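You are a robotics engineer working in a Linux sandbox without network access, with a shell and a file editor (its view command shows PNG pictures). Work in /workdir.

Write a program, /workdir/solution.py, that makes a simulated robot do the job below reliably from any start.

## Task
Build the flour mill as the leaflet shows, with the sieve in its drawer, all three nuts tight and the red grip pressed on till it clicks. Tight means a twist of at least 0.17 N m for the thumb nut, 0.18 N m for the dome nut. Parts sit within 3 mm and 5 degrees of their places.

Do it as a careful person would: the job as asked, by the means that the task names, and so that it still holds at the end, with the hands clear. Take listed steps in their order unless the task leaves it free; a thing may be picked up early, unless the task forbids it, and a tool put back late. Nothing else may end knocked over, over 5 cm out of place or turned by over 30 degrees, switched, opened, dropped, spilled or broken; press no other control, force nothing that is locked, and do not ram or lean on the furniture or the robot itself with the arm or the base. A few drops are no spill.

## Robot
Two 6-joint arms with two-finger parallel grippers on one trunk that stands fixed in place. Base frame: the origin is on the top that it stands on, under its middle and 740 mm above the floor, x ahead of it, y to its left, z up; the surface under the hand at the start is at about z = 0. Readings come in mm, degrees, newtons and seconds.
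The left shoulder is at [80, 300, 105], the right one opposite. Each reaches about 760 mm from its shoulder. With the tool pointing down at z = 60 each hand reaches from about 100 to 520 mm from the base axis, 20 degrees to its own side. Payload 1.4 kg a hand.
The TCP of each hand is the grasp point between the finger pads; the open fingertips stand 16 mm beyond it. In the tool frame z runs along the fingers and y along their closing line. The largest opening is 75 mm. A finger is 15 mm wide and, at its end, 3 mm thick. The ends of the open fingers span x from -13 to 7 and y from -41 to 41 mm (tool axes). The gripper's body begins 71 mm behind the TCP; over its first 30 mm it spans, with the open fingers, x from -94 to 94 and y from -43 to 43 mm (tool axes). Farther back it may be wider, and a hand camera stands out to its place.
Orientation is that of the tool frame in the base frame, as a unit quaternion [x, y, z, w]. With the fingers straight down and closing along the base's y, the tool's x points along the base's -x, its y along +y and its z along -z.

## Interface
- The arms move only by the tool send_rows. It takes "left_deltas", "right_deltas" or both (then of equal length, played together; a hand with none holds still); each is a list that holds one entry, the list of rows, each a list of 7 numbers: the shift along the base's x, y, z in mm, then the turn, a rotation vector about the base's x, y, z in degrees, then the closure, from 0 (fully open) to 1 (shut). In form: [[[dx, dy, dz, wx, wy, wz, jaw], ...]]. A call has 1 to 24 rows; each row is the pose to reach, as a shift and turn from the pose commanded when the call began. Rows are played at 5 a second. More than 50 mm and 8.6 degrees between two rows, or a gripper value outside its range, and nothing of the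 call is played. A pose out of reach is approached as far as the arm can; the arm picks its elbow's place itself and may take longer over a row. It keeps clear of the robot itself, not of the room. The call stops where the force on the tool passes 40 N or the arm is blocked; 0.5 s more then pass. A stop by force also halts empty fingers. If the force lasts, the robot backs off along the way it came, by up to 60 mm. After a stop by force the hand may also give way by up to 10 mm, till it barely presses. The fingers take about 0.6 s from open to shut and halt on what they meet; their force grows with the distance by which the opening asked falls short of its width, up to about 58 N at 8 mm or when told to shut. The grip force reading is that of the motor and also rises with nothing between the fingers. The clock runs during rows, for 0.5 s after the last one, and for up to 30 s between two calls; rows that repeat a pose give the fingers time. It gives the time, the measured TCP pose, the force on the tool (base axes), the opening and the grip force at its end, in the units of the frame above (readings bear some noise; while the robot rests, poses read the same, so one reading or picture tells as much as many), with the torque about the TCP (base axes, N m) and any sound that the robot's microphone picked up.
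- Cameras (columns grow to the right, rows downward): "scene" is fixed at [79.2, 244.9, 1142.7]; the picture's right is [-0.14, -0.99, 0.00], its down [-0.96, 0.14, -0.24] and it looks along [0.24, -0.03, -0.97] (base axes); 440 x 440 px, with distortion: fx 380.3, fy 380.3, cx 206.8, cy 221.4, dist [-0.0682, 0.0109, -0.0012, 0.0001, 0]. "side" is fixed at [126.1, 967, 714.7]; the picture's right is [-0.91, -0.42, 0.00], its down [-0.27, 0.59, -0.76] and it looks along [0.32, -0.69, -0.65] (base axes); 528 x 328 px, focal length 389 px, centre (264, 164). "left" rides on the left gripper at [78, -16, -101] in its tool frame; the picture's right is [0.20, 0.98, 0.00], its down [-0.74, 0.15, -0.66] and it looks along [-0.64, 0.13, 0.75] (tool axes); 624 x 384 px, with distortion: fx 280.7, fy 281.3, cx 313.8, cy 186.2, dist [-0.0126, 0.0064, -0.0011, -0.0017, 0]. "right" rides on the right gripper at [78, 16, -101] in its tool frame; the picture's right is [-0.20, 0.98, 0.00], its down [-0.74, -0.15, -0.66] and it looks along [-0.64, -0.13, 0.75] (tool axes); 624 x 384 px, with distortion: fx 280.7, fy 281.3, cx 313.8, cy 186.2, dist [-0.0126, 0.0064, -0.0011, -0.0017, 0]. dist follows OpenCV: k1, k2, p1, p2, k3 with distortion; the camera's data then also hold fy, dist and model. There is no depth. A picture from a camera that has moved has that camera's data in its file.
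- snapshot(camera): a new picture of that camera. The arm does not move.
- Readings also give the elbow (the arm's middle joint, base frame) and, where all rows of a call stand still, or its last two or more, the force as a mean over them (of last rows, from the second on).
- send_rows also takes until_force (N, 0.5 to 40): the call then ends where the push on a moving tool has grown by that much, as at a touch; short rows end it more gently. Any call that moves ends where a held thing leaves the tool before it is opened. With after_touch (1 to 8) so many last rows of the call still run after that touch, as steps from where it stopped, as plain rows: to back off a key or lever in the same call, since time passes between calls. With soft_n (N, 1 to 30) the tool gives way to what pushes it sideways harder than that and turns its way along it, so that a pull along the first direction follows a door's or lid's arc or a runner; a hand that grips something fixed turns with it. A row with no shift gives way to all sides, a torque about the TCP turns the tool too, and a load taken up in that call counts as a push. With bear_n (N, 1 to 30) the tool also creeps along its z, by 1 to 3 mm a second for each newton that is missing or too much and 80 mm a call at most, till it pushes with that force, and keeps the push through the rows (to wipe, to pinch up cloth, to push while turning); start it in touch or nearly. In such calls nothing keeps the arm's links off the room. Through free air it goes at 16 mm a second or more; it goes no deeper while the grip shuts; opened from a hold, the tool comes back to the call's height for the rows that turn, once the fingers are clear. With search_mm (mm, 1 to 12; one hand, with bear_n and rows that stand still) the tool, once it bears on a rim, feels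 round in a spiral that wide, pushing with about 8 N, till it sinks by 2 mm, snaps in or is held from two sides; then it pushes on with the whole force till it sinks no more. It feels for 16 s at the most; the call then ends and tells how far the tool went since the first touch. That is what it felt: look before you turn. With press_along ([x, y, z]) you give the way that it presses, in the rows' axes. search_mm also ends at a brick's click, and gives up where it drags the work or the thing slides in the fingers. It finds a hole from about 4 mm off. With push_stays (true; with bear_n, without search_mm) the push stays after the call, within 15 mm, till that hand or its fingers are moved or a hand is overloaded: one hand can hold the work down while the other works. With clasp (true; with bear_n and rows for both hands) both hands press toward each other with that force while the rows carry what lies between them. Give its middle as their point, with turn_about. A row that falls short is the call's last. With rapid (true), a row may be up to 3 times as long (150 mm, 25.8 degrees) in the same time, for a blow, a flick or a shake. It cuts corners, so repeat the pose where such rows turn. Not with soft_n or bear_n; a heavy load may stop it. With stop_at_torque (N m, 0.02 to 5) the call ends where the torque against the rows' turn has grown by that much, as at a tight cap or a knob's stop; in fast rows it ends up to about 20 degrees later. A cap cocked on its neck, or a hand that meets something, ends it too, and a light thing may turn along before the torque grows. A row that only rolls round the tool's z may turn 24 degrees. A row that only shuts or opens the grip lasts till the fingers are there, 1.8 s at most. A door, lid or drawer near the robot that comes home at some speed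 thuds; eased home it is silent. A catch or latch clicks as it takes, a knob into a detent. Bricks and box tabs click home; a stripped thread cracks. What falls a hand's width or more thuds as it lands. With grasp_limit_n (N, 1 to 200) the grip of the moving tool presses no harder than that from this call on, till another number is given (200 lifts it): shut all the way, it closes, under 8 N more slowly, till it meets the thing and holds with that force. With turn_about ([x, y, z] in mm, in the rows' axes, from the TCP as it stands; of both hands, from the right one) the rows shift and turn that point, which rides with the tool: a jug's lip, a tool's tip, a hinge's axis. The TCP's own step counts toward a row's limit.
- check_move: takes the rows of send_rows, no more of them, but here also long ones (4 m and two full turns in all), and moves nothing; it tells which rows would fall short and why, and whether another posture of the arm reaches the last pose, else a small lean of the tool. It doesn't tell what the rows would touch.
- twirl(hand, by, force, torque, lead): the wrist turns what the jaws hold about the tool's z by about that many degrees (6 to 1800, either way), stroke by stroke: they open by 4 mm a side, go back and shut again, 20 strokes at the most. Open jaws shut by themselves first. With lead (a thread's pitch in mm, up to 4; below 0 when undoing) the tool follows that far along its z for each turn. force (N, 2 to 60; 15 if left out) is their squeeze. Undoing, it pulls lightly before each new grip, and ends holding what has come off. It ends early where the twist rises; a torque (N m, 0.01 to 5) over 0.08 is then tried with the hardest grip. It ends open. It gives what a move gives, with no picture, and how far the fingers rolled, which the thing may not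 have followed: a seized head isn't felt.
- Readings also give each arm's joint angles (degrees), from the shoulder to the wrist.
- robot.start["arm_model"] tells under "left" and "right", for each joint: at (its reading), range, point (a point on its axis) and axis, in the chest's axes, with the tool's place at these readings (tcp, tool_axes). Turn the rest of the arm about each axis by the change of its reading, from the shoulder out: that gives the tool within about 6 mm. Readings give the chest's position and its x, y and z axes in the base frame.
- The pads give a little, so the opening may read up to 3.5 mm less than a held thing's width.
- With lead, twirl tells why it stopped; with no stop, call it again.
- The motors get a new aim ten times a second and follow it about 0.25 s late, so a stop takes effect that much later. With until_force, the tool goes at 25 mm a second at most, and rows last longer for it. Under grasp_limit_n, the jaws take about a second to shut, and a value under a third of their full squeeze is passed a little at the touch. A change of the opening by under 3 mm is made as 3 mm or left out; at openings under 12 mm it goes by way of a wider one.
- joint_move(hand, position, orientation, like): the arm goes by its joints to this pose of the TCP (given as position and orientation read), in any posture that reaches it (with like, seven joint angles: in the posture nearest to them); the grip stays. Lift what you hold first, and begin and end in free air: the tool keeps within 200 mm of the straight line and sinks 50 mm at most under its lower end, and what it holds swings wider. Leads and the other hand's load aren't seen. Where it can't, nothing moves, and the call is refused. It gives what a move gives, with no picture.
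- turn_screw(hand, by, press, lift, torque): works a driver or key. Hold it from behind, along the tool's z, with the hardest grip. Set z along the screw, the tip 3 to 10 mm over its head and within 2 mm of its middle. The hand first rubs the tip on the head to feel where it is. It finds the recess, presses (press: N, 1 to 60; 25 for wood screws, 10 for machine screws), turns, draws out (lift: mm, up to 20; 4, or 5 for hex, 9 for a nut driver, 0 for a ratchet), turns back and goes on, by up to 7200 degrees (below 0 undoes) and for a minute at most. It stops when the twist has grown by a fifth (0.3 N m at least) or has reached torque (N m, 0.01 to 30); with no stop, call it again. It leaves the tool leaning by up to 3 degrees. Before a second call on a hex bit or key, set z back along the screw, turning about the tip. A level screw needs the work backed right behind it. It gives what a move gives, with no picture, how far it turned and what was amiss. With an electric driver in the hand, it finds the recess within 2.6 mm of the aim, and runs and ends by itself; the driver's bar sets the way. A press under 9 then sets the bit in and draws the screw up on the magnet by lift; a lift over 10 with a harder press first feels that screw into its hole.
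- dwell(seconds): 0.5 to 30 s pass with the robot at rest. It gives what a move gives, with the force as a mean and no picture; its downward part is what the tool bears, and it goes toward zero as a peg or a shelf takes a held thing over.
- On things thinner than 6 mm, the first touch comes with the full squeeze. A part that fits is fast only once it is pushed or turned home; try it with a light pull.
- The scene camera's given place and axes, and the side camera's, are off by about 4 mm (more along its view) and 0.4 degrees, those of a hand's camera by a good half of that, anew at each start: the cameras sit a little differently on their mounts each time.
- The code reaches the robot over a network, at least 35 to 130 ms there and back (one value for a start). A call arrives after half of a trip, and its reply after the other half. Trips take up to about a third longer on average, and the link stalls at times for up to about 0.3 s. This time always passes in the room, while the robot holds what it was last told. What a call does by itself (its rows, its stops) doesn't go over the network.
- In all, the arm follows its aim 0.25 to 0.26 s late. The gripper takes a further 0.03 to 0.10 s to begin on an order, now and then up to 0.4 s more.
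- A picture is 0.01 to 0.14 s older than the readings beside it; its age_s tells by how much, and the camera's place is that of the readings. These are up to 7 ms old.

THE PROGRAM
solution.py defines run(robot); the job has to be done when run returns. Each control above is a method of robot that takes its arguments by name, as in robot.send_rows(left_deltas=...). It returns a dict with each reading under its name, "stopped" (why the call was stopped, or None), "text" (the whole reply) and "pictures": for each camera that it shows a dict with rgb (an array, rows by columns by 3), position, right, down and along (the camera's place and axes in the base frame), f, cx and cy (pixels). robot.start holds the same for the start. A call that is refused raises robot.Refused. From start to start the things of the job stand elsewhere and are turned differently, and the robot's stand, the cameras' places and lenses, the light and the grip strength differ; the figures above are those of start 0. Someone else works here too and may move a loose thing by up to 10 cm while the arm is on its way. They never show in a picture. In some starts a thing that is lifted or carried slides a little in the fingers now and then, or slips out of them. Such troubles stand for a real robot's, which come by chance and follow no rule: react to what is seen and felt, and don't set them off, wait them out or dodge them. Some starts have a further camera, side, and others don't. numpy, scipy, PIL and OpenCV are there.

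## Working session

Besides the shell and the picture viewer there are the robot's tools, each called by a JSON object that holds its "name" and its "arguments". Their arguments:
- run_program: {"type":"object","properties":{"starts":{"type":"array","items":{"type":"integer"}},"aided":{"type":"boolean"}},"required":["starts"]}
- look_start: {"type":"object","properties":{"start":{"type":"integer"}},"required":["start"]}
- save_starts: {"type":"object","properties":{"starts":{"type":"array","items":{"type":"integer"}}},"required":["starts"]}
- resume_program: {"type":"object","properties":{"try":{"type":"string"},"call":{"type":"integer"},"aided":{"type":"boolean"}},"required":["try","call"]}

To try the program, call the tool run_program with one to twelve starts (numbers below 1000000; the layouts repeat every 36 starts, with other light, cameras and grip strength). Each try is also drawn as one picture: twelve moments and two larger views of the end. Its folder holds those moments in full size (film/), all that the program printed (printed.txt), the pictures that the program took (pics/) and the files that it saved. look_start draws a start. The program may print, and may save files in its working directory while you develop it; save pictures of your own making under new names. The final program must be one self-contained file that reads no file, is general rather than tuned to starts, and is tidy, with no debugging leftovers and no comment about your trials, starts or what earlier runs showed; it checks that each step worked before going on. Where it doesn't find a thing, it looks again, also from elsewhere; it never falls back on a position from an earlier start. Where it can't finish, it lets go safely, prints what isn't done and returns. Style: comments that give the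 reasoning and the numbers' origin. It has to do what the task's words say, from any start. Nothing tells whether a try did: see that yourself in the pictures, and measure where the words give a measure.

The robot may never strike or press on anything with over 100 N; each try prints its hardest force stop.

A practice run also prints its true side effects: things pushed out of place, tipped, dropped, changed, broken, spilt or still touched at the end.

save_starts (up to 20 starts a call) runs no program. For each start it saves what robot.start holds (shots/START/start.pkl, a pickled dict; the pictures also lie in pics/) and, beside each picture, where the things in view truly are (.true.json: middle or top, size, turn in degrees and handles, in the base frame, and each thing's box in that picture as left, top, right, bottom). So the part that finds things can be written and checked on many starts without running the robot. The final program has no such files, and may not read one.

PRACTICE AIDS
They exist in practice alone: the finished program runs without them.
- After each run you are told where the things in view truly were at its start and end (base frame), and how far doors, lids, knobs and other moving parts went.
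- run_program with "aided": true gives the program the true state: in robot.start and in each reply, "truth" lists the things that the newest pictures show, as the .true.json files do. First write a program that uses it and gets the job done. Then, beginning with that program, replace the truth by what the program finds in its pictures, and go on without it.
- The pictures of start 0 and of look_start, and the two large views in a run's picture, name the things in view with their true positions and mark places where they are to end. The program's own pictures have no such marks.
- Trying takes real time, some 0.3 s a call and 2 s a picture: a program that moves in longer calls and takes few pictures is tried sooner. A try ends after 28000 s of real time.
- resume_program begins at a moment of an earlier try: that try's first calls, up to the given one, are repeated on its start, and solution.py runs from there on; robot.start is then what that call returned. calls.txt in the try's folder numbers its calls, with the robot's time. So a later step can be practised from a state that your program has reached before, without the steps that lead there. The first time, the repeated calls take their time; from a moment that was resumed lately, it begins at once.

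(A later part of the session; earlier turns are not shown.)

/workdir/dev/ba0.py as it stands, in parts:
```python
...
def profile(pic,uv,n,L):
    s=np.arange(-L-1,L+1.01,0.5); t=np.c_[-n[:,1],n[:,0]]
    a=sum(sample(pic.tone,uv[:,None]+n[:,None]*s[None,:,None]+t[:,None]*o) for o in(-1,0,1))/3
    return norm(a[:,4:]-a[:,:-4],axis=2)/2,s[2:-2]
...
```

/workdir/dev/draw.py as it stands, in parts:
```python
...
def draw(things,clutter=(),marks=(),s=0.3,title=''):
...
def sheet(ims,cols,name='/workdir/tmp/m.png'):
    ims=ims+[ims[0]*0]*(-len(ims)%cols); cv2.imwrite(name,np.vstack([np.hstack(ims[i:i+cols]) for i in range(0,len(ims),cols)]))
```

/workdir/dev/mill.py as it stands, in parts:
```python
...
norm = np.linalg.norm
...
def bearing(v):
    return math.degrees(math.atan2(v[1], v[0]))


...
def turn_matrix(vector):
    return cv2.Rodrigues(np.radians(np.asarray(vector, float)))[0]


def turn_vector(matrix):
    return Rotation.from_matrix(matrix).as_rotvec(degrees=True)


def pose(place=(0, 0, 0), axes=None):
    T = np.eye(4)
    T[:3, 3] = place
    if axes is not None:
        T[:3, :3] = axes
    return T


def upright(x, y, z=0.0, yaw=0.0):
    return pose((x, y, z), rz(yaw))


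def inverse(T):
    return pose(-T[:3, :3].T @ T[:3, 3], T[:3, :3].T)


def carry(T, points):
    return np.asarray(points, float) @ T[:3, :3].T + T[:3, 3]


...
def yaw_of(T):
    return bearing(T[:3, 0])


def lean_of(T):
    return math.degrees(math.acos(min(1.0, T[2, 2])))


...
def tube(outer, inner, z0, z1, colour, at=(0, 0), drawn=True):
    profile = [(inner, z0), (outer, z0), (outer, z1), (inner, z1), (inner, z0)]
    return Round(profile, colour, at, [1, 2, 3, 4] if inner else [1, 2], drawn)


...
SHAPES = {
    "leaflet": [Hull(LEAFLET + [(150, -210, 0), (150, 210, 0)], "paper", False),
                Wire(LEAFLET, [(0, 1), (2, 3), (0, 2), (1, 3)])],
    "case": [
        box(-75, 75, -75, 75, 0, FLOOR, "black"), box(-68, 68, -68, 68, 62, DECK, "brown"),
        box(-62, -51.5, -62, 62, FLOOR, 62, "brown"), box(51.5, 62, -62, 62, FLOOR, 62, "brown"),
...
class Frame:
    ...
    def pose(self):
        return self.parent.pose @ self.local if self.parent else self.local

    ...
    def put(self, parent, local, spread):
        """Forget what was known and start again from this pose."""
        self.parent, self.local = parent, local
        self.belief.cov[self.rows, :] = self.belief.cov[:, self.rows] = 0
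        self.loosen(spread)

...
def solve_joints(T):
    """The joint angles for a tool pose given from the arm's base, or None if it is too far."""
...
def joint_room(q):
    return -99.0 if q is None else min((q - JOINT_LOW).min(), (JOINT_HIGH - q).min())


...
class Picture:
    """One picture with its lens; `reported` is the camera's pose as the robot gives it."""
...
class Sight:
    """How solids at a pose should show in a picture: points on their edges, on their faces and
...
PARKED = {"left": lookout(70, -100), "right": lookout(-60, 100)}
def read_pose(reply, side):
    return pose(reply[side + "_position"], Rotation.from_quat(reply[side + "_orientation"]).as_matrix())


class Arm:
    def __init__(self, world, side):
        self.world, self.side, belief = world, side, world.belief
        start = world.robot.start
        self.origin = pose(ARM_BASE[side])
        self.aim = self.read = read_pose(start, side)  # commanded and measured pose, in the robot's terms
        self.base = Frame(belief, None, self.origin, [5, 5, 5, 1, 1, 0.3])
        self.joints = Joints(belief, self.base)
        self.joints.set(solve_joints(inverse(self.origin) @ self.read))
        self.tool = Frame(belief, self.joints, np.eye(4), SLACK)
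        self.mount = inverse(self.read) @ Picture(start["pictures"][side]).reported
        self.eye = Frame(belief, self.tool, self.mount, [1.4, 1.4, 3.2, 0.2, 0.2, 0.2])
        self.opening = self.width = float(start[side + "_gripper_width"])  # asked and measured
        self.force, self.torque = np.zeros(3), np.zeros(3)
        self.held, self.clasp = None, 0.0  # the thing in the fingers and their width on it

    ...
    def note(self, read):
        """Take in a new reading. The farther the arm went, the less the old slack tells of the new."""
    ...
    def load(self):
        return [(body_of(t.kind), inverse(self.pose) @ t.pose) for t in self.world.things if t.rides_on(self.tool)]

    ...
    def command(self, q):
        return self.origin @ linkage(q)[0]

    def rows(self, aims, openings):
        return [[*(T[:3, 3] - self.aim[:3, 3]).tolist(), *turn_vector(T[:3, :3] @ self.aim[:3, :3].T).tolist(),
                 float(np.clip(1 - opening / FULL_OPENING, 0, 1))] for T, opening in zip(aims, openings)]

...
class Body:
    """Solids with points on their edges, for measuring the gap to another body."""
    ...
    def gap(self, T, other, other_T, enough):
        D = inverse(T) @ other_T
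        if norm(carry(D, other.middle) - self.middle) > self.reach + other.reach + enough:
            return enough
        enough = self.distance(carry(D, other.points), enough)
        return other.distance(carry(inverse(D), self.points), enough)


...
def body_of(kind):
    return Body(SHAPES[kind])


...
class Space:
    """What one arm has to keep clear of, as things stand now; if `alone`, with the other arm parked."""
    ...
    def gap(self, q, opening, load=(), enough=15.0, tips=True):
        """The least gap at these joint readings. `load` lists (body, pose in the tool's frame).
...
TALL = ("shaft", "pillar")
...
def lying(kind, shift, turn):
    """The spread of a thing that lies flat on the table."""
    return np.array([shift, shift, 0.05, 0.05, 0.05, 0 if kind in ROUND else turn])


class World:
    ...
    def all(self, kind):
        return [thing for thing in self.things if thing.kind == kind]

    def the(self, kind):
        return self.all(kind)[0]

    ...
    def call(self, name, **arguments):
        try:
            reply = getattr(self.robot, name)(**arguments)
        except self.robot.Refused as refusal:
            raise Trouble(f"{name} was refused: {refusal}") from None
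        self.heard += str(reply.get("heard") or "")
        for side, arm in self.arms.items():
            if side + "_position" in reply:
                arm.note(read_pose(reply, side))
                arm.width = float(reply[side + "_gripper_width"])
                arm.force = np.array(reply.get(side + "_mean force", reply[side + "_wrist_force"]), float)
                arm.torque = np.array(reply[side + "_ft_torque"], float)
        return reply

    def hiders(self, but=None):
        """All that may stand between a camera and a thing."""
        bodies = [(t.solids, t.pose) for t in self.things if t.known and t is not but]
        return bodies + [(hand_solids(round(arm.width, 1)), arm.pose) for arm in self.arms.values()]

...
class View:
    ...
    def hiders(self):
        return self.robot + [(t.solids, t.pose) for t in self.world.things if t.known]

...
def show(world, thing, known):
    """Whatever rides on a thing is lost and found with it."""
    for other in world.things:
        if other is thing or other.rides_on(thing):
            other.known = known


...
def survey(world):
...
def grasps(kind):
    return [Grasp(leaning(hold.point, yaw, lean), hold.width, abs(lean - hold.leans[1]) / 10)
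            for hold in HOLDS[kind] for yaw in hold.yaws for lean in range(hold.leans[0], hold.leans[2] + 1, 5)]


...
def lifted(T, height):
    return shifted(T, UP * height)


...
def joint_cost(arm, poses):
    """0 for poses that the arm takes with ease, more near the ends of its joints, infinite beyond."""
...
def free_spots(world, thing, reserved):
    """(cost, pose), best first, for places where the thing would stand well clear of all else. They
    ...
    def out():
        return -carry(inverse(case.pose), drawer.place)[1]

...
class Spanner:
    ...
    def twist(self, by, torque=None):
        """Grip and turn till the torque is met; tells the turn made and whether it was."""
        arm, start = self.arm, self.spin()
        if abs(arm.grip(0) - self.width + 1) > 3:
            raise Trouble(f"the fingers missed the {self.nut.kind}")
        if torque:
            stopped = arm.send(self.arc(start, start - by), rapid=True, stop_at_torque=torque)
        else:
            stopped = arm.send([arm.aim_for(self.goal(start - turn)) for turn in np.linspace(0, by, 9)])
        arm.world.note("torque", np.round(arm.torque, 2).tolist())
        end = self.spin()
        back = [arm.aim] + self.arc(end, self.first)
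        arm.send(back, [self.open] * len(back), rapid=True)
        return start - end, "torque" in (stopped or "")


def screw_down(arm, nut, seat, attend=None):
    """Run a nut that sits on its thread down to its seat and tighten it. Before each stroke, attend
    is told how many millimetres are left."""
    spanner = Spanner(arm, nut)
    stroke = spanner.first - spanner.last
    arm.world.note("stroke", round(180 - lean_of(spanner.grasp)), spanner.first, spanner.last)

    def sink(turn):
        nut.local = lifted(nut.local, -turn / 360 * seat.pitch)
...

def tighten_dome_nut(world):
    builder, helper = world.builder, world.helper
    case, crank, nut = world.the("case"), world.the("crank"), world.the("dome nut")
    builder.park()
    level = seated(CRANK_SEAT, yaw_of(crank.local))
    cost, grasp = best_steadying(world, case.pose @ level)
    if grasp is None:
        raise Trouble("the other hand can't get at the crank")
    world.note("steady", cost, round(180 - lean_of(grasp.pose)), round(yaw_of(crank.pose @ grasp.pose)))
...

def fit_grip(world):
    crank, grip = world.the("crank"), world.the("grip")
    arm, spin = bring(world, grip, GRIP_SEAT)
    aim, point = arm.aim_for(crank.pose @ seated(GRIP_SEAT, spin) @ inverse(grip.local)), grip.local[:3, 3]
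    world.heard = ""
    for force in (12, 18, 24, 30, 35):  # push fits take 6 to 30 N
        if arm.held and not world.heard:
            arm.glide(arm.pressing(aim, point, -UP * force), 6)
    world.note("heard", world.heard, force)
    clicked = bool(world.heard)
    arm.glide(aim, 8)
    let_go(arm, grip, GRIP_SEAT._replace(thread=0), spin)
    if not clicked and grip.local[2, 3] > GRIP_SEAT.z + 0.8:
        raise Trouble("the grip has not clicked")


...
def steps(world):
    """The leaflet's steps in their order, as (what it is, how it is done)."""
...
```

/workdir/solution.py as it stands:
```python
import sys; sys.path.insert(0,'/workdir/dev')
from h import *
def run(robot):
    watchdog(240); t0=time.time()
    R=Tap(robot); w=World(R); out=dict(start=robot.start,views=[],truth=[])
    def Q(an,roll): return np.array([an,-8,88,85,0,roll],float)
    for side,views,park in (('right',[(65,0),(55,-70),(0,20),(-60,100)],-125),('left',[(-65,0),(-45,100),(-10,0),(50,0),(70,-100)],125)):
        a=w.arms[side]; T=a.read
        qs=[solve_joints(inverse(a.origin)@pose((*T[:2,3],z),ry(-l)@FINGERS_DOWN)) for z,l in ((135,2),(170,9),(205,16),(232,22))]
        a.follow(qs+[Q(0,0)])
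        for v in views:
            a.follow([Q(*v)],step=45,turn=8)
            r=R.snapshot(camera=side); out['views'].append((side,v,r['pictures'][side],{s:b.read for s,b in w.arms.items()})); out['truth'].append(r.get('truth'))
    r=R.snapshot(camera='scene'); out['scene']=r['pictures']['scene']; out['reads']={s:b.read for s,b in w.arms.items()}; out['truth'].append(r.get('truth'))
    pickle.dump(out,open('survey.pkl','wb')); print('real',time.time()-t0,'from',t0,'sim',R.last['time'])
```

```bash
cd /workdir && cat src/p62_find.py; cat dev/det.py dev/draw.py dev/build.py dev/last.sh dev/brief.sh; ls runs | tail -30; du -sh runs; df -h . | tail -1
```

```text
# ----------------------------------------------------------------------------
# Finding things. All pictures are laid over one chart of the table, where a
# thing's colour falls on the same place from every side. The best places on
# that chart are then judged by fitting the thing's edges to the pictures.
# ----------------------------------------------------------------------------

CELL = 3.0
CHART = np.stack(np.meshgrid(np.arange(-10, 700, CELL), np.arange(-880, 800, CELL), indexing="ij"), -1)

# What a thing is sought by: colours and level edges, each at the height where it shows best.
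# The rack is sought with its pillars and shaft in it.
SIGNS = {
    "leaflet": (("paper", 5), ("paper", 70), ("paper", 130), ("edge", 0)),
    "case": (("brown", 74), ("green", 80), ("edge", 74)),
    "drawer": (("wood", 30), ("brown", 40), ("edge", 46)),
    "sieve": (("mesh", 6), ("edge", 19)),
    "full rack": (("black", 55), ("edge", 21), ("edge", 77)),
    "bridge": (("green", 8), ("edge", 10)),
    "crank": (("black", 8), ("edge", 10)),
    "hopper": (("green", 35), ("edge", 46)),
    "ring": (("grey", 22), ("edge", 28)),
    "pillar": (("black", 50), ("edge", 72)),
    "cone": (("cream", 12), ("edge", 26)),
    "bush": (("white", 15), ("edge", 18)),
    "grip": (("red", 28), ("edge", 37)),
    "spacer": (("copper", 7), ("edge", 9)),
    "thumb nut": (("brass", 9), ("edge", 12)),
    "dome nut": (("mirror", 12), ("edge", 14)),
}
TWO_FOLD = ("case", "sieve", "bridge")  # from above, these look the same half a turn on
SIZES = (("leaflet", "case"), ("drawer", "sieve", "rack", "bridge", "crank", "hopper", "ring"),
         ("pillar", "cone", "bush", "grip", "spacer", "thumb nut"), ("dome nut",))
LANDMARKS = ("leaflet", "case", "drawer", "sieve", "rack", "bridge", "hopper", "ring")


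def link_solids(arm):
    """The upper arm and forearm as (solids, pose), for telling what they hide."""
    points = carry(arm.base.pose, arm.joints.points[1:4])
        axes = Rotation.align_vectors([b - a], [UP])[0].as_matrix()
        yield [tube(LINK_RADIUS + 6, 0, -30, norm(b - a) + 30, "robot")], pose(a, axes)


class View:
    """A picture that is kept, with the arms as they stood for it."""

    def __init__(self, world, arm=None):
        self.world, self.picture = world, world.snapshot(arm)
        self.eye = arm.eye if arm else world.overhead
        self.reads = [(a, a.read) for a in world.arms.values()]
        self.settle()

    @contextlib.contextmanager
    def recalled(self):
        now = [(arm, arm.read) for arm, _ in self.reads]
        for arm, read in self.reads:
            arm.note(read)
        yield
        self.settle()
        for arm, read in now:
            arm.note(read)

    def settle(self):
        """Keep the camera's pose and the robot's shape as they are now believed to have been."""
        self.at, self.robot = self.eye.pose, [(STAND, np.eye(4))]
        for arm, _ in self.reads:
            self.robot += [(hand_solids(round(arm.width, 1)), arm.pose), *link_solids(arm)]
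            if arm.eye is not self.eye:
                self.robot.append((PALM.solids, arm.pose))
        self.depth = None

    def hiders(self):
        return self.robot + [(t.solids, t.pose) for t in self.world.things if t.known]

    def weights(self, points):
        """The points' pixels, and how finely each is seen: 0 where it is hidden or out of view."""
        picture = self.picture
        if self.depth is None:
            grid = np.stack(np.meshgrid(*(np.arange(1.5, n, 4) for n in picture.size)), -1)
            depth = cast(self.hiders(), self.at[:3, 3], picture.rays(grid) @ self.at[:3, :3].T)[0]
            self.depth = cv2.erode(np.minimum(depth, 9999).reshape(grid.shape[:2]).astype(np.float32), np.ones((2, 2)))
        rays = (points - self.at[:3, 3]).astype(np.float32)
        local = rays @ self.at[:3, :3].astype(np.float32)
        pixels, far = picture.project(local).astype(np.float32), np.sqrt(np.einsum("...i,...i", rays, rays))
        seen = (local[..., 2] > 0.55 * far) & (far < cv2.remap(self.depth, pixels / 4 - 0.375, None, cv2.INTER_NEAREST))
        return pixels, seen * np.sqrt(np.abs(rays[..., 2]) / far) * float(picture.focal[0]) / far


def chart(views, sign, height):
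    """At each place at that height, the mean over the views of a colour's likeness or of the edges' grain."""
    points = np.dstack([CHART, np.full(CHART.shape[:2], height)])
    total, weights = 0.0, 0.08
    for view in views:
        pixels, weight = view.weights(points)
        if sign == "edge":
            shown = edge_grain(sample(view.picture.tone, pixels), 0.06)
            weight = cv2.erode(weight, np.ones((3, 3)))
        else:
            shown = sample(view.picture.likeness(sign, 0.7), pixels)[..., None]
        total, weights = total + weight[..., None] * shown, weights + weight[..., None]
    return (total / weights).astype(np.float32)


@functools.lru_cache(maxsize=None)
def template(kind, sign, height, yaw):
    """A small chart of a sign, round the thing's middle. Colours count against it just outside it."""
    body = body_of(kind)
    n, T = int(body.reach / CELL) + 6, spun(yaw) @ pose(-body.middle * (1, 1, 0))
    if sign == "edge":
        points, tangents = (np.vstack(e) for e in zip(*(s.edges(UP * 1e4, 1.0) for s in SHAPES[kind] if s.drawn)))
        level = (np.abs(points[:, 2] - height) < 2) & (np.abs(tangents[:, 2]) < 0.1)
        x, y, _ = T[:3, :3] @ tangents[level].T
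        grain = np.zeros((2 * n + 1, 2 * n + 1, 2), np.float32)
        np.add.at(grain, tuple((carry(T, points[level])[:, :2] / CELL + n).round().astype(int).T),
                  np.c_[x * x - y * y, -2 * x * y] / level.sum())
        return cv2.GaussianBlur(grain, (0, 0), 0.6)
    grid = np.stack(np.meshgrid(*[np.arange(-n, n + 1) * CELL] * 2, indexing="ij"), -1)
    rays = unit(np.c_[grid.reshape(-1, 2), np.full(grid.size // 2, -1e4)])
    depth, _, colour = (a.reshape(grid.shape[:2]) for a in cast([(SHAPES[kind], T)], UP * 1e4, rays))
    on = (colour == sign) & (np.abs(1e4 - depth - height) < 30)
    off = cv2.dilate(on.astype(np.uint8), cv2.getStructuringElement(cv2.MORPH_ELLIPSE, (9, 9))) > 0
    off &= ~binary_fill_holes(colour == sign)
    return (on / on.sum() - off / off.sum()).astype(np.float32)[..., None]


def likely_places(views, kind, count):
    """The best matches of a thing's signs on the chart, as (match, pose)."""
    body, period = body_of(kind), 180 if kind in TWO_FOLD else 360
    yaws = np.array([0] if kind in ROUND else [-6, 0, 6] if kind == "leaflet" else range(0, period, 9))
    match = np.zeros((len(yaws), *CHART.shape[:2]), np.float32)
    for sign, height in SIGNS[kind]:
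        plan = cv2.split(chart(views, sign, height))
        share = 0.5 / sum((other == "edge") == (sign == "edge") for other, _ in SIGNS[kind])
        for k, yaw in enumerate(yaws):
            for layer, pattern in zip(plan, cv2.split(template(kind, sign, height, yaw))):
                match[k] += share * cv2.filter2D(layer, -1, pattern, borderType=cv2.BORDER_CONSTANT)
    for _ in range(count):
        k, i, j = np.unravel_index(match.argmax(), match.shape)
        yield float(match[k, i, j]), upright(*CHART[i, j], 0, yaws[k]) @ pose(-body.middle * (1, 1, 0))
        alike = np.abs(wrap(yaws - yaws[k], period)) < 50
        match[alike[:, None, None] & (norm(CHART - CHART[i, j], axis=2) < 0.8 * body.reach + 6)] = -1


def ranked_views(views, kind, T):
    body = body_of(kind)
    points = carry(T, body.points[None, ::len(body.points) // 30 + 1])
    weights = {view: view.weights(points)[1].mean() for view in views}
    return sorted((view for view in views if weights[view] > 0.05), key=weights.get, reverse=True)


def judge(world, views, kind, T):
    """Fit a thing near T to the views that show it best: the evidence for it, and the fitted pose."""
    spread = np.array([30, 30, 1.5, 0.5, 0.5, 4] if kind == "leaflet" else [7, 7, 1.5, 0.5, 0.5, 7 * (kind not in ROUND)])
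    chance = 0.3 if kind == "dome nut" else 0.4  # what a fit scores on things that it isn't meant for
    evidence = 0.0
    for view in ranked_views(views, kind, T)[:4]:
        found = fit(view.picture, view.at, SHAPES[kind], T, view.hiders(), np.diag(spread ** 2), world.random)
        if found:
            evidence += (found.score - chance) * min(1.0, found.count / 40)
        if found and found.good:
            T = nudged(T, found.nudge)
            T, spread = upright(*T[:2, 3], 0, yaw_of(T)), np.minimum(spread, [4, 4, 2, 1, 1, 2.5])
        if evidence < -0.12:
            break
    return evidence, T


def opening_shows(views, T):
    """Above zero if the case's black floor shows where it would at T, and its back wall likewise.
    Edges hardly tell this pose from the one half a turn on."""
    total = 0.0
    for view, side in itertools.product(views, (-1, 1)):
        if side * carry(inverse(T), view.at[:3, 3])[1] > 80:
            points = carry(T, [[(x, 64 * side, z) for x in range(-45, 46, 6)] for z in range(14, 58, 4)])
            pixels, weights = view.weights(points)
            rays = unit(points - view.at[:3, 3]).reshape(-1, 3)
            colours = [cast([(SHAPES["case"], T @ spun(turn))], view.at[:3, 3], rays)[2] for turn in (0, 180)]
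            for name in ("black", "brown"):
                likeness = sample(view.picture.likeness(name, 0), pixels) * weights
                total += likeness.ravel() @ ((colours[0] == name) * 1.0 - (colours[1] == name))
    return total


def offers_for(world, views, kind, wanted):
    """(score, pose) for the likeliest places of a kind of thing."""
    offers, least = [], 0.1
    for match, T in likely_places(views, kind, wanted + (4 if kind in ROUND else 7)):
        if match < least:
            break
        evidence, T = judge(world, views, kind, T)
        if kind == "case" and opening_shows(views, T) < 0:
            T = T @ spun(180)
        world.note("offer", kind, round(match, 2), round(evidence, 2), T[:2, 3], round(yaw_of(T)))
        offers.append((evidence + 2 * match, T))
        if sum(score > 1.5 for score, _ in offers) >= wanted:
            least = max(least, 0.7 * match)
    return offers


def locate(world, views, things):
    """Seek these things on the table, the large ones first. Those that are found become known."""
    for thing in things:
        show(world, thing, False)
    for size in SIZES:
        for view in views:
            view.depth = None
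        wanted = collections.Counter(thing.kind for thing in things if thing.kind in size)
        offers = [(score, kind, T) for kind in wanted
                  for score, T in offers_for(world, views, "full rack" if kind == "rack" else kind, wanted[kind])]
        offers.sort(key=lambda offer: 0.7 * sum(t.misses(offer[2]) for t in world.all(offer[1])) - offer[0])
        for score, kind, T in offers:
            thing = next((t for t in things if t.kind == kind and not t.known), None)
            body = body_of(kind)
            overlaps = any(body.gap(T, body_of(t.kind), t.pose, 0.0) < -4 or t.kind == kind
                           and norm(t.place - T[:3, 3]) < body.reach for t in world.things if t.known)
            if thing and not overlaps and score > 0.8:
                world.note("took", kind, round(score, 2))
                thing.put(None, T, lying(kind, 8, 6))
                show(world, thing, True)


def show(world, thing, known):
    """Whatever rides on a thing is lost and found with it."""
    for other in world.things:
        if other is thing or other.rides_on(thing):
            other.known = known


def learn_from(world, views, things):
    """Measure the things in all views, those that show largest first: they are the hardest to mistake."""
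    def size(view, thing):
        body = body_of(thing.kind)
        points = carry(thing.pose, body.points[::len(body.points) // 30 + 1])
        local = carry(inverse(view.at), points)
        share = ((local[:, 2] > 0) & view.picture.inside(view.picture.project(local))).mean()
        return share * min(body.reach, 110) * view.picture.focal[0] / norm(local, axis=1).mean()

    def shown(view):
        return sorted(((size(view, t), n, t) for n, t in enumerate(things) if t.known), reverse=True)

    for view in sorted(views, key=lambda v: (v.eye is not world.overhead, -sum(s for s, _, _ in shown(v)))):
        with view.recalled():
            world.note("\nview", views.index(view))
            for pixels, _, thing in shown(view):
                if pixels > 6:
                    world.measure(view.picture, view.eye, thing)
    for view in views:
        with view.recalled():
            pass


def find_clutter(world, views):
    """Coloured things that are not of the kit, as upright drums of a cup's height."""
    def vivid(picture):
        return np.clip(norm((picture.tone - picture.table)[..., 1:], axis=2) / 0.25 - 1, 0, 1)

    points = np.dstack([CHART, np.full(CHART.shape[:2], 6.0)])
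    total, weights = 0.0, 0.04
    for view in views:
        view.depth = None
        pixels, weight = view.weights(points)
        total, weights = total + weight * sample(vivid(view.picture), pixels), weights + weight
    taken = cv2.morphologyEx((total / weights > 0.6).astype(np.uint8), cv2.MORPH_CLOSE, np.ones((3, 3)))
    room = cv2.distanceTransform(binary_fill_holes(taken).astype(np.uint8), cv2.DIST_L2, 5) * CELL
    world.clutter = []
    while room.max() > 10:
        i, j = np.unravel_index(room.argmax(), room.shape)
        T = upright(*CHART[i, j])
        gap = min((body_of(t.kind).distance(carry(inverse(t.pose), T[None, :3, 3]), 999)
                   for t in world.things if t.known and t.kind != "leaflet"), default=0)
        if 8 < gap < 200:  # farther from the kit the hands do not go down
            world.clutter.append((Body([tube(room[i, j] + 2, 0, 0, 46, "clutter")], 10.0), T))
        room[norm(CHART - CHART[i, j], axis=2) < room[i, j] + 5] = 0
"""offline detector test on runs/*/survey.pkl"""
from h import *
import h
class Replay:
    class Refused(Exception): pass
    def __init__(s,d): s.d=d; s.start=d['start']; s.next=None
    def snapshot(s,camera): return dict(pictures={camera:s.next})
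def views_of(d):
    R=Replay(d); w=World(R); V=[]
    for s,a in w.arms.items(): w.set_mount(a,Picture(R.start['pictures'][s]))
    for side,v,pic,reads in d['views']:
        for s,a in w.arms.items(): a.note(reads[s])
        R.next=pic; V.append(View(w,w.arms[side]))
    R.next=d['scene']; V.append(View(w)); return w,V
def true_list(d):
    T={}
    for L in [d['start']['truth']]+d['truth']:
        for t in (L['things'] if isinstance(L,dict) else L or []): T[t['name'],tuple(t['centre'][:2])]=tpose(t)
    return list(T.values())
def report(w,d,kinds=None):
    out=[]; errs=[]
    for k,T in true_list(d):
        if kinds and k not in kinds: continue
        c=[t for t in w.all(k) if t.known]
        if not c: out.append(f'MISSING {k} {T[:2,3]}'); continue
        t=min(c,key=lambda t:norm(t.place-T[:3,3])); e=norm((t.place-T[:3,3])[:2]); y=0 if k in ROUND else wrap(yaw_of(t.pose)-yaw_of(T),180 if k in('bridge','sieve') else 360)
        errs.append(e)
        if e>12 or abs(y)>5: out.append(f'WRONG {k} {T[:2,3]} e{e:.0f} y{y:.0f}')
    return f'med {np.median(errs):.1f} max {max(errs):.1f} '+'; '.join(out)
def picture_of(w,V,name):
    ims=[]
    for v in V:
        im=v.picture.rgb[:,:,::-1].copy()
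        for t in w.things:
            if t.known and norm(t.place-v.at[:3,3])<2000:
                s=Sight(v.picture,v.at,t.solids,t.pose,v.robot+[(o.solids,o.pose) for o in w.things if o.known and o is not t])
                for u in s.pixels(s.points): im[int(round(u[1])),int(round(u[0]))]=(255,255,0)
        if v.eye is w.overhead: im=np.pad(cv2.resize(im,(384,384),interpolation=cv2.INTER_AREA),((0,0),(0,240),(0,0)))
        else: im=im[::-1,::-1]
        ims.append(im)
    ims+=[ims[0]*0]*(12-len(ims)); cv2.imwrite(name,np.vstack([np.hstack(ims[i:i+3]) for i in (0,3,6,9)]))
if __name__=='__main__':
    verbose='-v' in sys.argv; World.note=(lambda s,*a:print(*a)) if verbose else (lambda s,*a:None)
    def lf(s,picture,eye,thing,found,wide):
        if verbose: print('' if found.good else 'BAD',thing.kind[:4],found.count,round(found.edge,2),found.fill and round(found.fill,2),round(found.surprise),end=' |')
    World.log_fit=lf
    args=[a for a in sys.argv[1:] if a[0]!='-']; fs=sorted(glob.glob('/workdir/runs/*/survey.pkl'),key=lambda f:int(f.split('start')[1].split('/')[0]))
    for f in fs[::2] if '-0' in sys.argv else fs[1::2] if '-1' in sys.argv else fs:
        n=f.split('start')[1].split('/')[0]
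        if args and n not in args: continue
        d=pickle.load(open(f,'rb')); t0=time.time(); w,V=views_of(d); notes=[]; first=[]
        if not verbose: World.note=lambda s,*a:notes.append(a)
        L=learn_from
        def lf2(w,V,T):
            if not first: first.append(report(w,d,[t.kind for t in w.things if t.known and t.kind in LANDMARKS]+['case'])+' of %d'%sum(t.known for t in w.things)); notes.clear()
            L(w,V,T)
        mill.learn_from=lf2; make_out(w,V,[t for t in w.things if t.kind not in TALL]); mill.learn_from=L; find_clutter(w,V)
        print(n,f'[{time.time()-t0:.0f}s]',first[0],'||',report(w,d),'| leaf',[t.place[:2].round().astype(int).tolist() for t in w.all('leaflet') if t.known],'grip',w.the('grip').known and w.the('grip').place[:2].round(),'low',sorted((a[2],a[1]) for a in notes if a[0]=='took')[:2],'clut',len(w.clutter),flush=True)
        pickle.dump(dict(things=[(t.kind,t.pose) for t in w.things if t.known],clutter=[(b.solids[0].profile[1,0],T) for b,T in w.clutter],truth=true_list(d)),open(f'/workdir/tmp/cal/found_{n}.pkl','wb'))
        if args: picture_of(w,V,'/workdir/tmp/m.png')
        v=V[-1]; im=cv2.resize(v.picture.rgb[:,:,::-1],None,fx=1.5,fy=1.5)
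        for sol,T,c in [(b.solids,T,(255,0,255)) for b,T in w.clutter]+[(t.solids,t.pose,(255,255,0)) for t in w.things if t.known]:
            s=Sight(v.picture,v.at,sol,T,[])
            for u in s.pixels(s.points)*1.5: im[int(round(u[1])),int(round(u[0]))]=c
        cv2.imwrite(f'/workdir/tmp/cal/scene_{n}.png',im)
from h import *
COL={'case':(40,80,160),'drawer':(90,160,220),'sieve':(160,160,160),'rack':(100,200,200),'bridge':(0,130,0),'hopper':(0,160,0),'crank':(0,0,0),'leaflet':(200,200,200),'grip':(0,0,255),'ring':(90,90,90)}
def draw(things,clutter=(),marks=(),s=0.3,title=''):
    im=np.full((int(720*s),int(1300*s),3),255,np.uint8)
    def px(P): P=np.atleast_2d(P); return np.c_[(780-P[:,1])*s,(690-P[:,0])*s].round().astype(np.int32)
    for y in(-300,300):
        cv2.fillPoly(im,[px([(24,y-103),(98,y-103),(98,y+103),(24,y+103)])],(120,120,120))
    for r in (270,400): cv2.circle(im,tuple(px((60,300))[0]),int(r*s),(255,200,200),1)
    for k,T in things:
        cv2.fillPoly(im,[cv2.convexHull(px(carry(T,body_of(k).points)))],COL.get(k,(200,100,0)))
        if k in('case','drawer'): cv2.line(im,*map(tuple,px(carry(T,[(0,0,0),(0,-95,0)]))),(0,0,255),2)
    for r,T in clutter: cv2.circle(im,tuple(px(T[:2,3])[0]),int(r*s),(255,0,255),1)
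    for k,T in marks:
        cv2.polylines(im,[cv2.convexHull(px(carry(T,body_of(k).points)))],True,(255,0,0),1)
        if k in('case',): cv2.line(im,*map(tuple,px(carry(T,[(0,0,0),(0,-95,0)]))),(255,0,0),1)
    cv2.putText(im,title,(3,im.shape[0]-5),0,0.45,(0,0,0)); im[:,0]=im[0]=0
    return im
def sheet(ims,cols,name='/workdir/tmp/m.png'):
    ims=ims+[ims[0]*0]*(-len(ims)%cols); cv2.imwrite(name,np.vstack([np.hstack(ims[i:i+cols]) for i in range(0,len(ims),cols)]))
"""concatenate src/p*.py -> dev/mill.py (library for dev) ; with 'final' also -> solution.py"""
import glob,sys
s='\n\n'.join(open(f).read().rstrip()+'\n' for f in sorted(glob.glob('/workdir/src/p*.py')))
open('/workdir/dev/mill.py','w').write(s)
if 'final' in sys.argv: open('/workdir/solution.py','w').write(s)
#!/bin/bash
d=$(ls -d /workdir/runs/* | tail -1); echo $d; sed -E 's/ +/ /g; s/\[ /[/g; s/ \]/]/g' $d/log.txt | cut -c1-${1:-230}; tail -5 $d/printed.txt | cut -c1-300; date
#!/bin/bash
/workdir/dev/last.sh ${1:-200} | grep -vE '^[0-9]+ t=' 
027_start0
028_start0
029_start0
030_start0
031_start0
032_start0
033_start0
034_start0
035_start0
036_start0
037_start0
038_start0
039_start0
040_start0
041_start0
041_start18
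041_start32
041_start5
042_start36
042_start37
042_start38
042_start39
042_start40
042_start41
042_start42
042_start43
042_start44
042_start45
042_start46
042_start47
805M	runs
/dev/vda        252G  2.6G   79G   4% /
```

```bash
cd /workdir && cat > dev/fake.py <<'EOF'
"""offline kinematic dry run: a perfect robot, nothing is seen"""
import sys,pickle,time,traceback,glob
sys.path.insert(0,'/workdir/dev')
import mill; from mill import *
np.set_printoptions(precision=1,suppress=True,linewidth=170)
START=pickle.load(open(sorted(glob.glob('/workdir/runs/041_start0/survey.pkl'))[0],'rb'))['start']
def frames():
    f=sys._getframe(); out={}
    while f: out.setdefault(f.f_code.co_name,f.f_locals); f=f.f_back
    return out
class Fake:
    class Refused(Exception): pass
    def __init__(s):
        s.start=START; s.T={h:read_pose(START,h) for h in('left','right')}; s.wd={'left':75.,'right':75.}; s.jaw={'left':0,'right':0}; s.t=0; s.n=0; s.hits={}; s.pics=0
    def send_rows(s,**k):
        h=[x for x in k if x.endswith('_deltas')][0]; rows=np.array(k[h][0]); h=h[:-7]; T0=s.T[h]; F=frames(); stopped=None; heard=None; s.n+=1
        assert 1<=len(rows)<=24
        prev=np.zeros(7); m=3 if k.get('rapid') else 1
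        for r in rows:
            a=norm(turn_vector(turn_matrix(r[3:6])@turn_matrix(prev[3:6]).T))
            if norm(r[:3]-prev[:3])>50*m or a>8.6*m: raise s.Refused(f'row too long {norm(r[:3]-prev[:3]):.0f} {a:.1f} in '+' '.join(list(F)[2:7]))
            prev=r
        if 'stop_at_torque' in k and 'screw_down' in F and F['screw_down']['nut'].local[2,3]-F['screw_down']['seat'].z<0.1: stopped='torque'; rows=rows[:1]*[0,0,0,0,0,0,1]
        arm=s.w.arms[h]
        sp=Space(arm) if CHECK else None
        for r in rows:
            s.T[h]=pose(T0[:3,3]+r[:3],turn_matrix(r[3:6])@T0[:3,:3]); q=solve_joints(inverse(arm.origin)@s.T[h])
            if joint_room(q)<0: print('   OUT OF REACH',list(F)[2:7],q)
            if CHECK and 'go' in F:
                g=sp.gap(q,arm.width,arm.load(),5)
                if g<1: s.hits[' '.join(list(F)[4:8])]=round(g,1)
        j=rows[-1,6]
        if j<1: s.wd[h]=75*(1-j)
        elif s.jaw[h]<1:
            s.wd[h]=F['shut_on']['grasp'].width-1 if 'shut_on' in F else 23.5 if 'twist' in F else 7.2 if 'tighten_dome_nut' in F else 0
        s.jaw[h]=j
        if 'fit_grip' in F and 'force' in F['fit_grip']: heard='snap'
        s.t+=0.2*len(rows)+0.6
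        r=dict(stopped=stopped,heard=heard)
        for h in s.T: r.update({h+'_position':s.T[h][:3,3],h+'_orientation':Rotation.from_matrix(s.T[h][:3,:3]).as_quat(),h+'_gripper_width':s.wd[h],h+'_wrist_force':[0,0,0],h+'_ft_torque':[0,0,0]})
        return r
def look(w,arm,*wanted,extra=2):
    w.robot.pics+=1; w.seen={}
    for t in wanted:   # is it in view at all?
        s=Sight(w.cam[arm.side],arm.eye.pose,t.solids,t.pose,w.hiders(t)) if CHECK else None
        w.seen[t]=True
        if s and len(s.points)<20:
            w.robot.hits['unseen %s in %s'%(t.kind,[n for n in list(frames())[2:] if n not in('look',)][0])]=len(s.points)
    F=frames()
    if 'let_go' in F and F['let_go']['seat'].kind=='crank': pass
    if 'tighten_dome_nut' in F: pass
    return True
World.look=look
def world_for(n):
    R=Fake(); w=World(R); R.w=w; w.cam={h:Picture(START['pictures'][h]) for h in('left','right')}
    for a in w.arms.values():
        R.T[a.side]=a.command(PARKED[a.side]); a.note(R.T[a.side]); a.aim=a.read
    try: d=pickle.load(open(f'/workdir/tmp/cal/found_{n}.pkl','rb')); things,clutter=d['things'],d['clutter']
    except FileNotFoundError:
        things,clutter=pickle.load(open('/workdir/tmp/lay36.pkl','rb'))[n]
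        things=list(things)+[('leaflet',upright(528,y)) for y in(-210,215)]
    seen={}
    for k,T in things:
        if k in TALL or k not in SHAPES: continue
        th=w.all(k)[seen.get(k,0)]; seen[k]=seen.get(k,0)+1; th.put(None,T,lying(k,1,1)); show(w,th,True)
    if not w.the('rack').known:
        s=[T[:3,3] for k,T in things if k=='shaft'][0]; ps=sorted((T[:3,3] for k,T in things if k=='pillar'),key=lambda p:norm(p-s))
        r=w.the('rack'); r.put(None,upright(ps[0][0],ps[0][1],0,bearing(s-ps[1])-90),lying('rack',1,1)); show(w,r,True)
    w.clutter=[(Body([tube(r,0,0,46,'clutter')],10.0),T) for r,T in clutter]
    kit=[carry(t.pose,body_of(t.kind).points)[:,:2] for t in w.things if t.kind!='leaflet' and t.known]; w.field=ConvexHull(np.vstack(kit)).equations
    for t in w.things:
        if not t.known and t.kind!='leaflet':
            sp=free_spots(w,t,()); t.put(None,sp[len(sp)//2][1],lying(t.kind,1,1)); t.known=True
    return w
CHECK='-c' in sys.argv
if __name__=='__main__':
    V='-v' in sys.argv
    for n in [int(a) for a in sys.argv[1:] if a[0]!='-']:
        notes=[]
        World.note=(lambda s,*a:print('   ',*a)) if V else (lambda s,*a:notes.append(a))
        w=world_for(n); t0=time.process_time(); slow=[]; res='OK'
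        for name,step in list(steps(w))[1:]:
            t1=time.process_time()
            if V: print(name)
            try: step(w)
            except Trouble as e:
                res=f'FAIL {name}: {e} in '+' '.join(f.name for f in traceback.extract_tb(e.__traceback__)[1:]); break
            if time.process_time()-t1>8: slow.append(f'{name} {time.process_time()-t1:.0f}')
        print(n,res,f'cpu {time.process_time()-t0:.0f} sim {w.robot.t:.0f} calls {w.robot.n} pics {w.robot.pics}','relays',[a[1]+'/'+a[2][0] for a in notes if a[0]=='spot'],'sites',[f'{a[1]}:{a[2]}{a[3]}>{a[5]}{a[6]}' for a in notes if a[0]=='site'][:1],sum(a[0]=='site' for a in notes),'hard',[(a[1],float(a[2]),a[3][0]) for a in notes if a[0]=='way' and (a[2]>9 or a[3]=='right')],slow,w.robot.hits or '',flush=True)
EOF
export PYTHONPATH=$PYTHONPATH:/workdir/tmp:/workdir/dev:/workdir/src OMP_NUM_THREADS=1; python dev/build.py && timeout 500 python dev/fake.py 0 -v 2>&1 | grep -v -E '^    (aligned|sank|left|torque)' | cut -c1-220 | tail -90
```

```text
the sieve
    way sieve inf left None [np.float64(4.8)]
0 FAIL the sieve: neither hand gets at the sieve in fit_part bring fetch relay cpu 3 sim 0 calls 0 pics 0 relays [] sites [] 0 hard [] [] 
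```

```bash
cd /workdir && export PYTHONPATH=$PYTHONPATH:/workdir/tmp:/workdir/dev:/workdir/src OMP_NUM_THREADS=1; cat > tmp/t.py <<'EOF'
from fake import *
import draw
w=world_for(0); t=w.the('sieve'); a=w.builder
print(t.pose[:3,3],yaw_of(t.pose),[(b.solids[0].profile[1,0],T[:2,3]) for b,T in w.clutter])
sp=Space(a,[t],alone=True)
for g in grasps('sieve')[::3]:
    c,qs=joint_cost(a,[lifted(t.pose@g.pose,h) for h in PICK_HEIGHTS])
    print(g.pose[:3,3],round(180-lean_of(g.pose)),c,[round(sp.gap(q,18,tips=False)) for q in qs] if c<99 else '')
draw.sheet([draw.draw([(t.kind,t.pose) for t in w.things if t.known],[(b.solids[0].profile[1,0],T) for b,T in w.clutter],s=0.7)],1)
EOF
python tmp/t.py
```

```text
[359.4 385.2  -0. ] 175.29849074257348 [(np.float64(71.0), array([ 338., -463.])), (np.float64(59.0), array([ 326., -388.])), (np.float64(51.75349426269531), array([ 443., -706.])), (np.float64(46.39069366455078), array([ 662., -826.])), (np.float64(42.7720947265625), array([365., 386.])), (np.float64(40.95349884033203), array([ 431., -652.])), (np.float64(34.36280059814453), array([ 584., -814.])), (np.float64(31.3627986907959), array([ 482., -184.])), (np.float64(30.7721004486084), array([ 395., -181.])), (np.float64(30.17209815979004), array([ 314., -580.])), (np.float64(30.17209815979004), array([ 392., -271.])), (np.float64(30.17209815979004), array([ 476., -274.])), (np.float64(29.0), array([ 311., -256.])), (np.float64(29.0), array([ 383., -361.])), (np.float64(28.3627986907959), array([ 485., -748.])), (np.float64(27.78139877319336), array([ 296., -526.])), (np.float64(27.19999885559082), array([ 308., -169.])), (np.float64(26.0), array([ 227., -259.])), (np.float64(26.0), array([ 386., -406.])), (np.float64(24.181400299072266), array([ 329., -613.])), (np.float64(23.590700149536133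), array([ 674., -880.])), (np.float64(23.0), array([ 338., -640.])), (np.float64(23.0), array([ 491., -856.])), (np.float64(21.772098541259766), array([ 425., -760.])), (np.float64(21.181400299072266), array([-10., 461.])), (np.float64(20.590700149536133), array([ 491., -781.])), (np.float64(20.0), array([ 392., -514.])), (np.float64(20.0), array([ 620., -799.])), (np.float64(18.181400299072266), array([ 341., -667.])), (np.float64(17.0), array([ 344., -724.])), (np.float64(17.0), array([ 518., -853.])), (np.float64(17.0), array([ 698., -790.])), (np.float64(16.990699768066406), array([ 215., -160.])), (np.float64(16.990699768066406), array([341., 425.])), (np.float64(14.59999942779541), array([ 500., -805.])), (np.float64(14.590700149536133), array([ 344., -688.])), (np.float64(14.590700149536133), array([ 557., -844.])), (np.float64(14.0), array([-10., 431.])), (np.float64(14.0), array([ 281., -343.])), (np.float64(14.0), array([ 395., -679.]))]
[-42.5   0.   23. ] 0 1.1237587886379166 [-19, -18, -3, -2]
[-42.5  -2.2  24.1] 15 2.1629226461645943 [-19, -18, -3, 15]
[-42.5  -4.8  24.1] 30 inf 
[-42.5  -9.   23.1] 45 inf 
[-42.5   1.5  23.9] 10 0.8782600104876104 [-19, -19, -18, -11]
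[-42.5   3.8  24.3] 25 1.117279855672496 [-19, -18, -16, -15]
[-42.5   7.6  23.5] 40 1.3742585225877033 [-22, -19, -17, -17]
[42.5 -0.7 23.5] 5 1.7616465613409142 [-11, -8, -3, 15]
[42.5 -3.  24.3] 20 inf 
[42.5 -6.2 23.9] 35 inf 
[42.5  0.  23. ] 0 0.6487386186493723 [-11, -8, -3, 15]
[42.5  2.2 24.1] 15 0.8883542639212642 [-10, -8, -3, 15]
[42.5  4.8 24.1] 30 1.1538967859162792 [-11, -8, -3, 15]
[42.5  9.  23.1] 45 1.4514590905491107 [-9, -9, -10, 1]
[ -1.5 -51.5  23.9] 10 inf 
[ -3.8 -51.5  24.3] 25 inf 
[ -7.6 -51.5  23.5] 40 inf 
[  0.7 -51.5  23.5] 5 0.3200406328951189 [-9, -6, -3, 15]
[  3.  -51.5  24.3] 20 0.43337499544694547 [-8, -6, -3, 15]
[  6.2 -51.5  23.9] 35 0.5530541887522791 [-8, -6, -3, 15]
[ 0.  51.5 23. ] 0 inf 
[-2.2 51.5 24.1] 15 inf 
[-4.8 51.5 24.1] 30 inf 
[-9.  51.5 23.1] 45 inf 
[ 1.5 51.5 23.9] 10 0.13828295168746116 [-6, -4, -4, -4]
[ 3.8 51.5 24.3] 25 0.1873444346445661 [-6, -4, -4, 3]
[ 7.6 51.5 23.5] 40 0.2415304052260718 [-5, -3, -1, 15]
```

View /workdir/tmp/m.png

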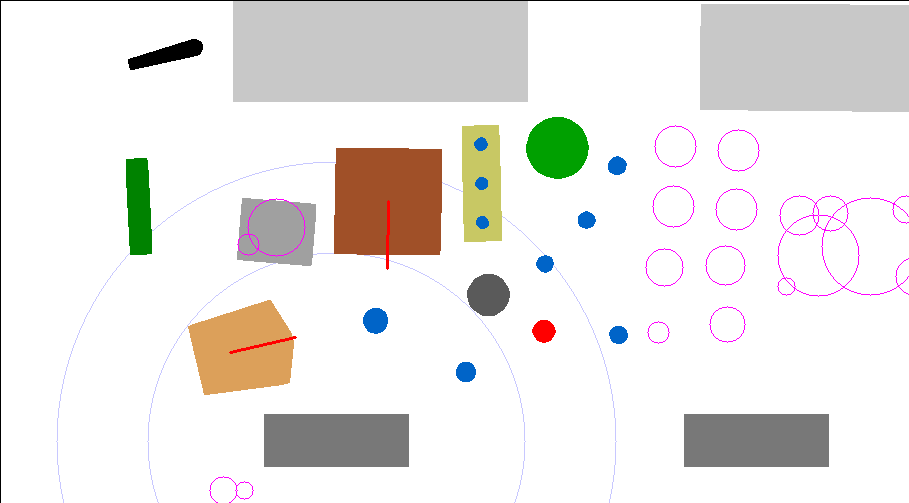

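```bash
cd /workdir && export PYTHONPATH=$PYTHONPATH:/workdir/tmp:/workdir/dev:/workdir/src OMP_NUM_THREADS=1; sed -i 's/make_out(w,V,\[t for t in w.things if t.kind not in TALL\])/make_out(w,V)/' dev/det.py; (timeout 560 python dev/det.py -0 > tmp/d0.txt 2>&1 & timeout 560 python dev/det.py -1 > tmp/d1.txt 2>&1; wait); cat tmp/d0.txt tmp/d1.txt | cut -c1-260
```

```text
0 [47s] med 8.8 max 10.1  of 12 || med 4.8 max 5.7  | leaf [[534, -430], [546, 238]] grip [217.   3.] low [(np.float64(1.5), 'dome nut'), (np.float64(2.14), 'drawer')] clut 10
18 [44s] med 19.9 max 23.2 WRONG case [154. 128.] e20 y0; WRONG drawer [223.9 336.9] e15 y-0; WRONG sieve [359. 356.] e20 y-0; WRONG ring [430.  96.] e21 y0; WRONG hopper [ 551. -145.] e23 y0; WRONG bridge [269. 475.] e20 y0 of 11 || med 11.8 max 14.4 WRONG sh
36 [45s] med 4.2 max 10.1  of 9 || med 5.7 max 7.3  | leaf [[524, -425], [537, 242]] grip [209.   7.] low [(np.float64(1.24), 'dome nut'), (np.float64(1.9), 'drawer')] clut 8
38 [44s] med 6.7 max 9.0 MISSING case [390.  35.] of 5 || med 7.9 max 9.9  | leaf [[531, -622], [528, 37]] grip [ 172. -255.] low [(np.float64(1.64), 'dome nut'), (np.float64(2.27), 'drawer')] clut 10
40 [42s] med 1.9 max 2.3 MISSING case [429. 138.] of 3 || med 2.9 max 3.8  | leaf [[525, -526], [539, 79]] grip [ 255. -141.] low [(np.float64(1.68), 'dome nut'), (np.float64(1.76), 'leaflet')] clut 10
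42 [43s] med 4.1 max 6.1  of 11 || med 1.1 max 2.0  | leaf [[528, 27], [531, -629]] grip [ 269. -298.] low [(np.float64(1.55), 'dome nut'), (np.float64(1.81), 'leaflet')] clut 9
44 [43s] med 11.7 max 13.9 WRONG sieve [396. 260.] e14 y1; WRONG hopper [ 518. -277.] e12 y0 of 11 || med 9.0 max 12.2 WRONG crank [448.7 366.1] e12 y2 | leaf [[525, 44], [530, -621]] grip [ 347. -244.] low [(np.float64(1.11), 'dome nut'), (np.float64(1.35), '
46 [48s] med 10.6 max 11.4  of 11 || med 8.2 max 11.9  | leaf [[533, 345], [540, -319]] grip [372. 103.] low [(np.float64(1.1), 'dome nut'), (np.float64(1.75), 'leaflet')] clut 8
5 [48s] med 4.7 max 6.5  of 10 || med 5.0 max 6.9  | leaf [[528, 342], [532, -322]] grip [211. 121.] low [(np.float64(1.52), 'dome nut'), (np.float64(1.77), 'cone')] clut 10
32 [45s] med 4.9 max 5.4  of 7 || med 3.7 max 6.7  | leaf [[525, -224], [537, 528]] grip [286. 141.] low [(np.float64(1.28), 'dome nut'), (np.float64(1.97), 'thumb nut')] clut 9
37 [41s] med 4.1 max 7.9  of 11 || med 2.1 max 6.8  | leaf [[535, 49], [522, -604]] grip [ 368. -288.] low [(np.float64(1.56), 'dome nut'), (np.float64(1.77), 'leaflet')] clut 7
39 [42s] med 5.1 max 7.8 WRONG case [390.  73.] e4 y-180 of 11 || med 3.1 max 11.0  | leaf [[532, 80], [527, -568]] grip [ 565. -212.] low [(np.float64(1.61), 'dome nut'), (np.float64(1.75), 'leaflet')] clut 7
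41 [42s] med 18.4 max 21.4 WRONG case [261. 333.] e17 y-1; WRONG drawer [312.3 497. ] e20 y-0; WRONG sieve [448. 363.] e20 y-1; WRONG ring [376.  92.] e15 y0; WRONG hopper [528.  42.] e14 y0; WRONG bridge [133. 558.] e21 y-1 of 11 || med 7.5 max 9.9  | leaf [[
43 [46s] med 6.2 max 9.1  of 11 || med 6.8 max 9.8  | leaf [[524, 36], [521, -560]] grip [ 484. -309.] low [(np.float64(1.47), 'dome nut'), (np.float64(1.58), 'leaflet')] clut 6
45 [39s] med 4.8 max 5.6 WRONG case [416.  40.] e4 y-180 of 11 || med 1.8 max 2.6  | leaf [[538, 42], [529, -591]] grip [ 376. -305.] low [(np.float64(1.41), 'leaflet'), (np.float64(1.54), 'dome nut')] clut 9
47 [47s] med 3.6 max 6.8  of 9 || med 2.1 max 12.8 WRONG bridge [189. 418.] e13 y0 | leaf [[532, 134], [530, -530]] grip [130. -63.] low [(np.float64(1.62), 'ring'), (np.float64(1.8), 'dome nut')] clut 8
```

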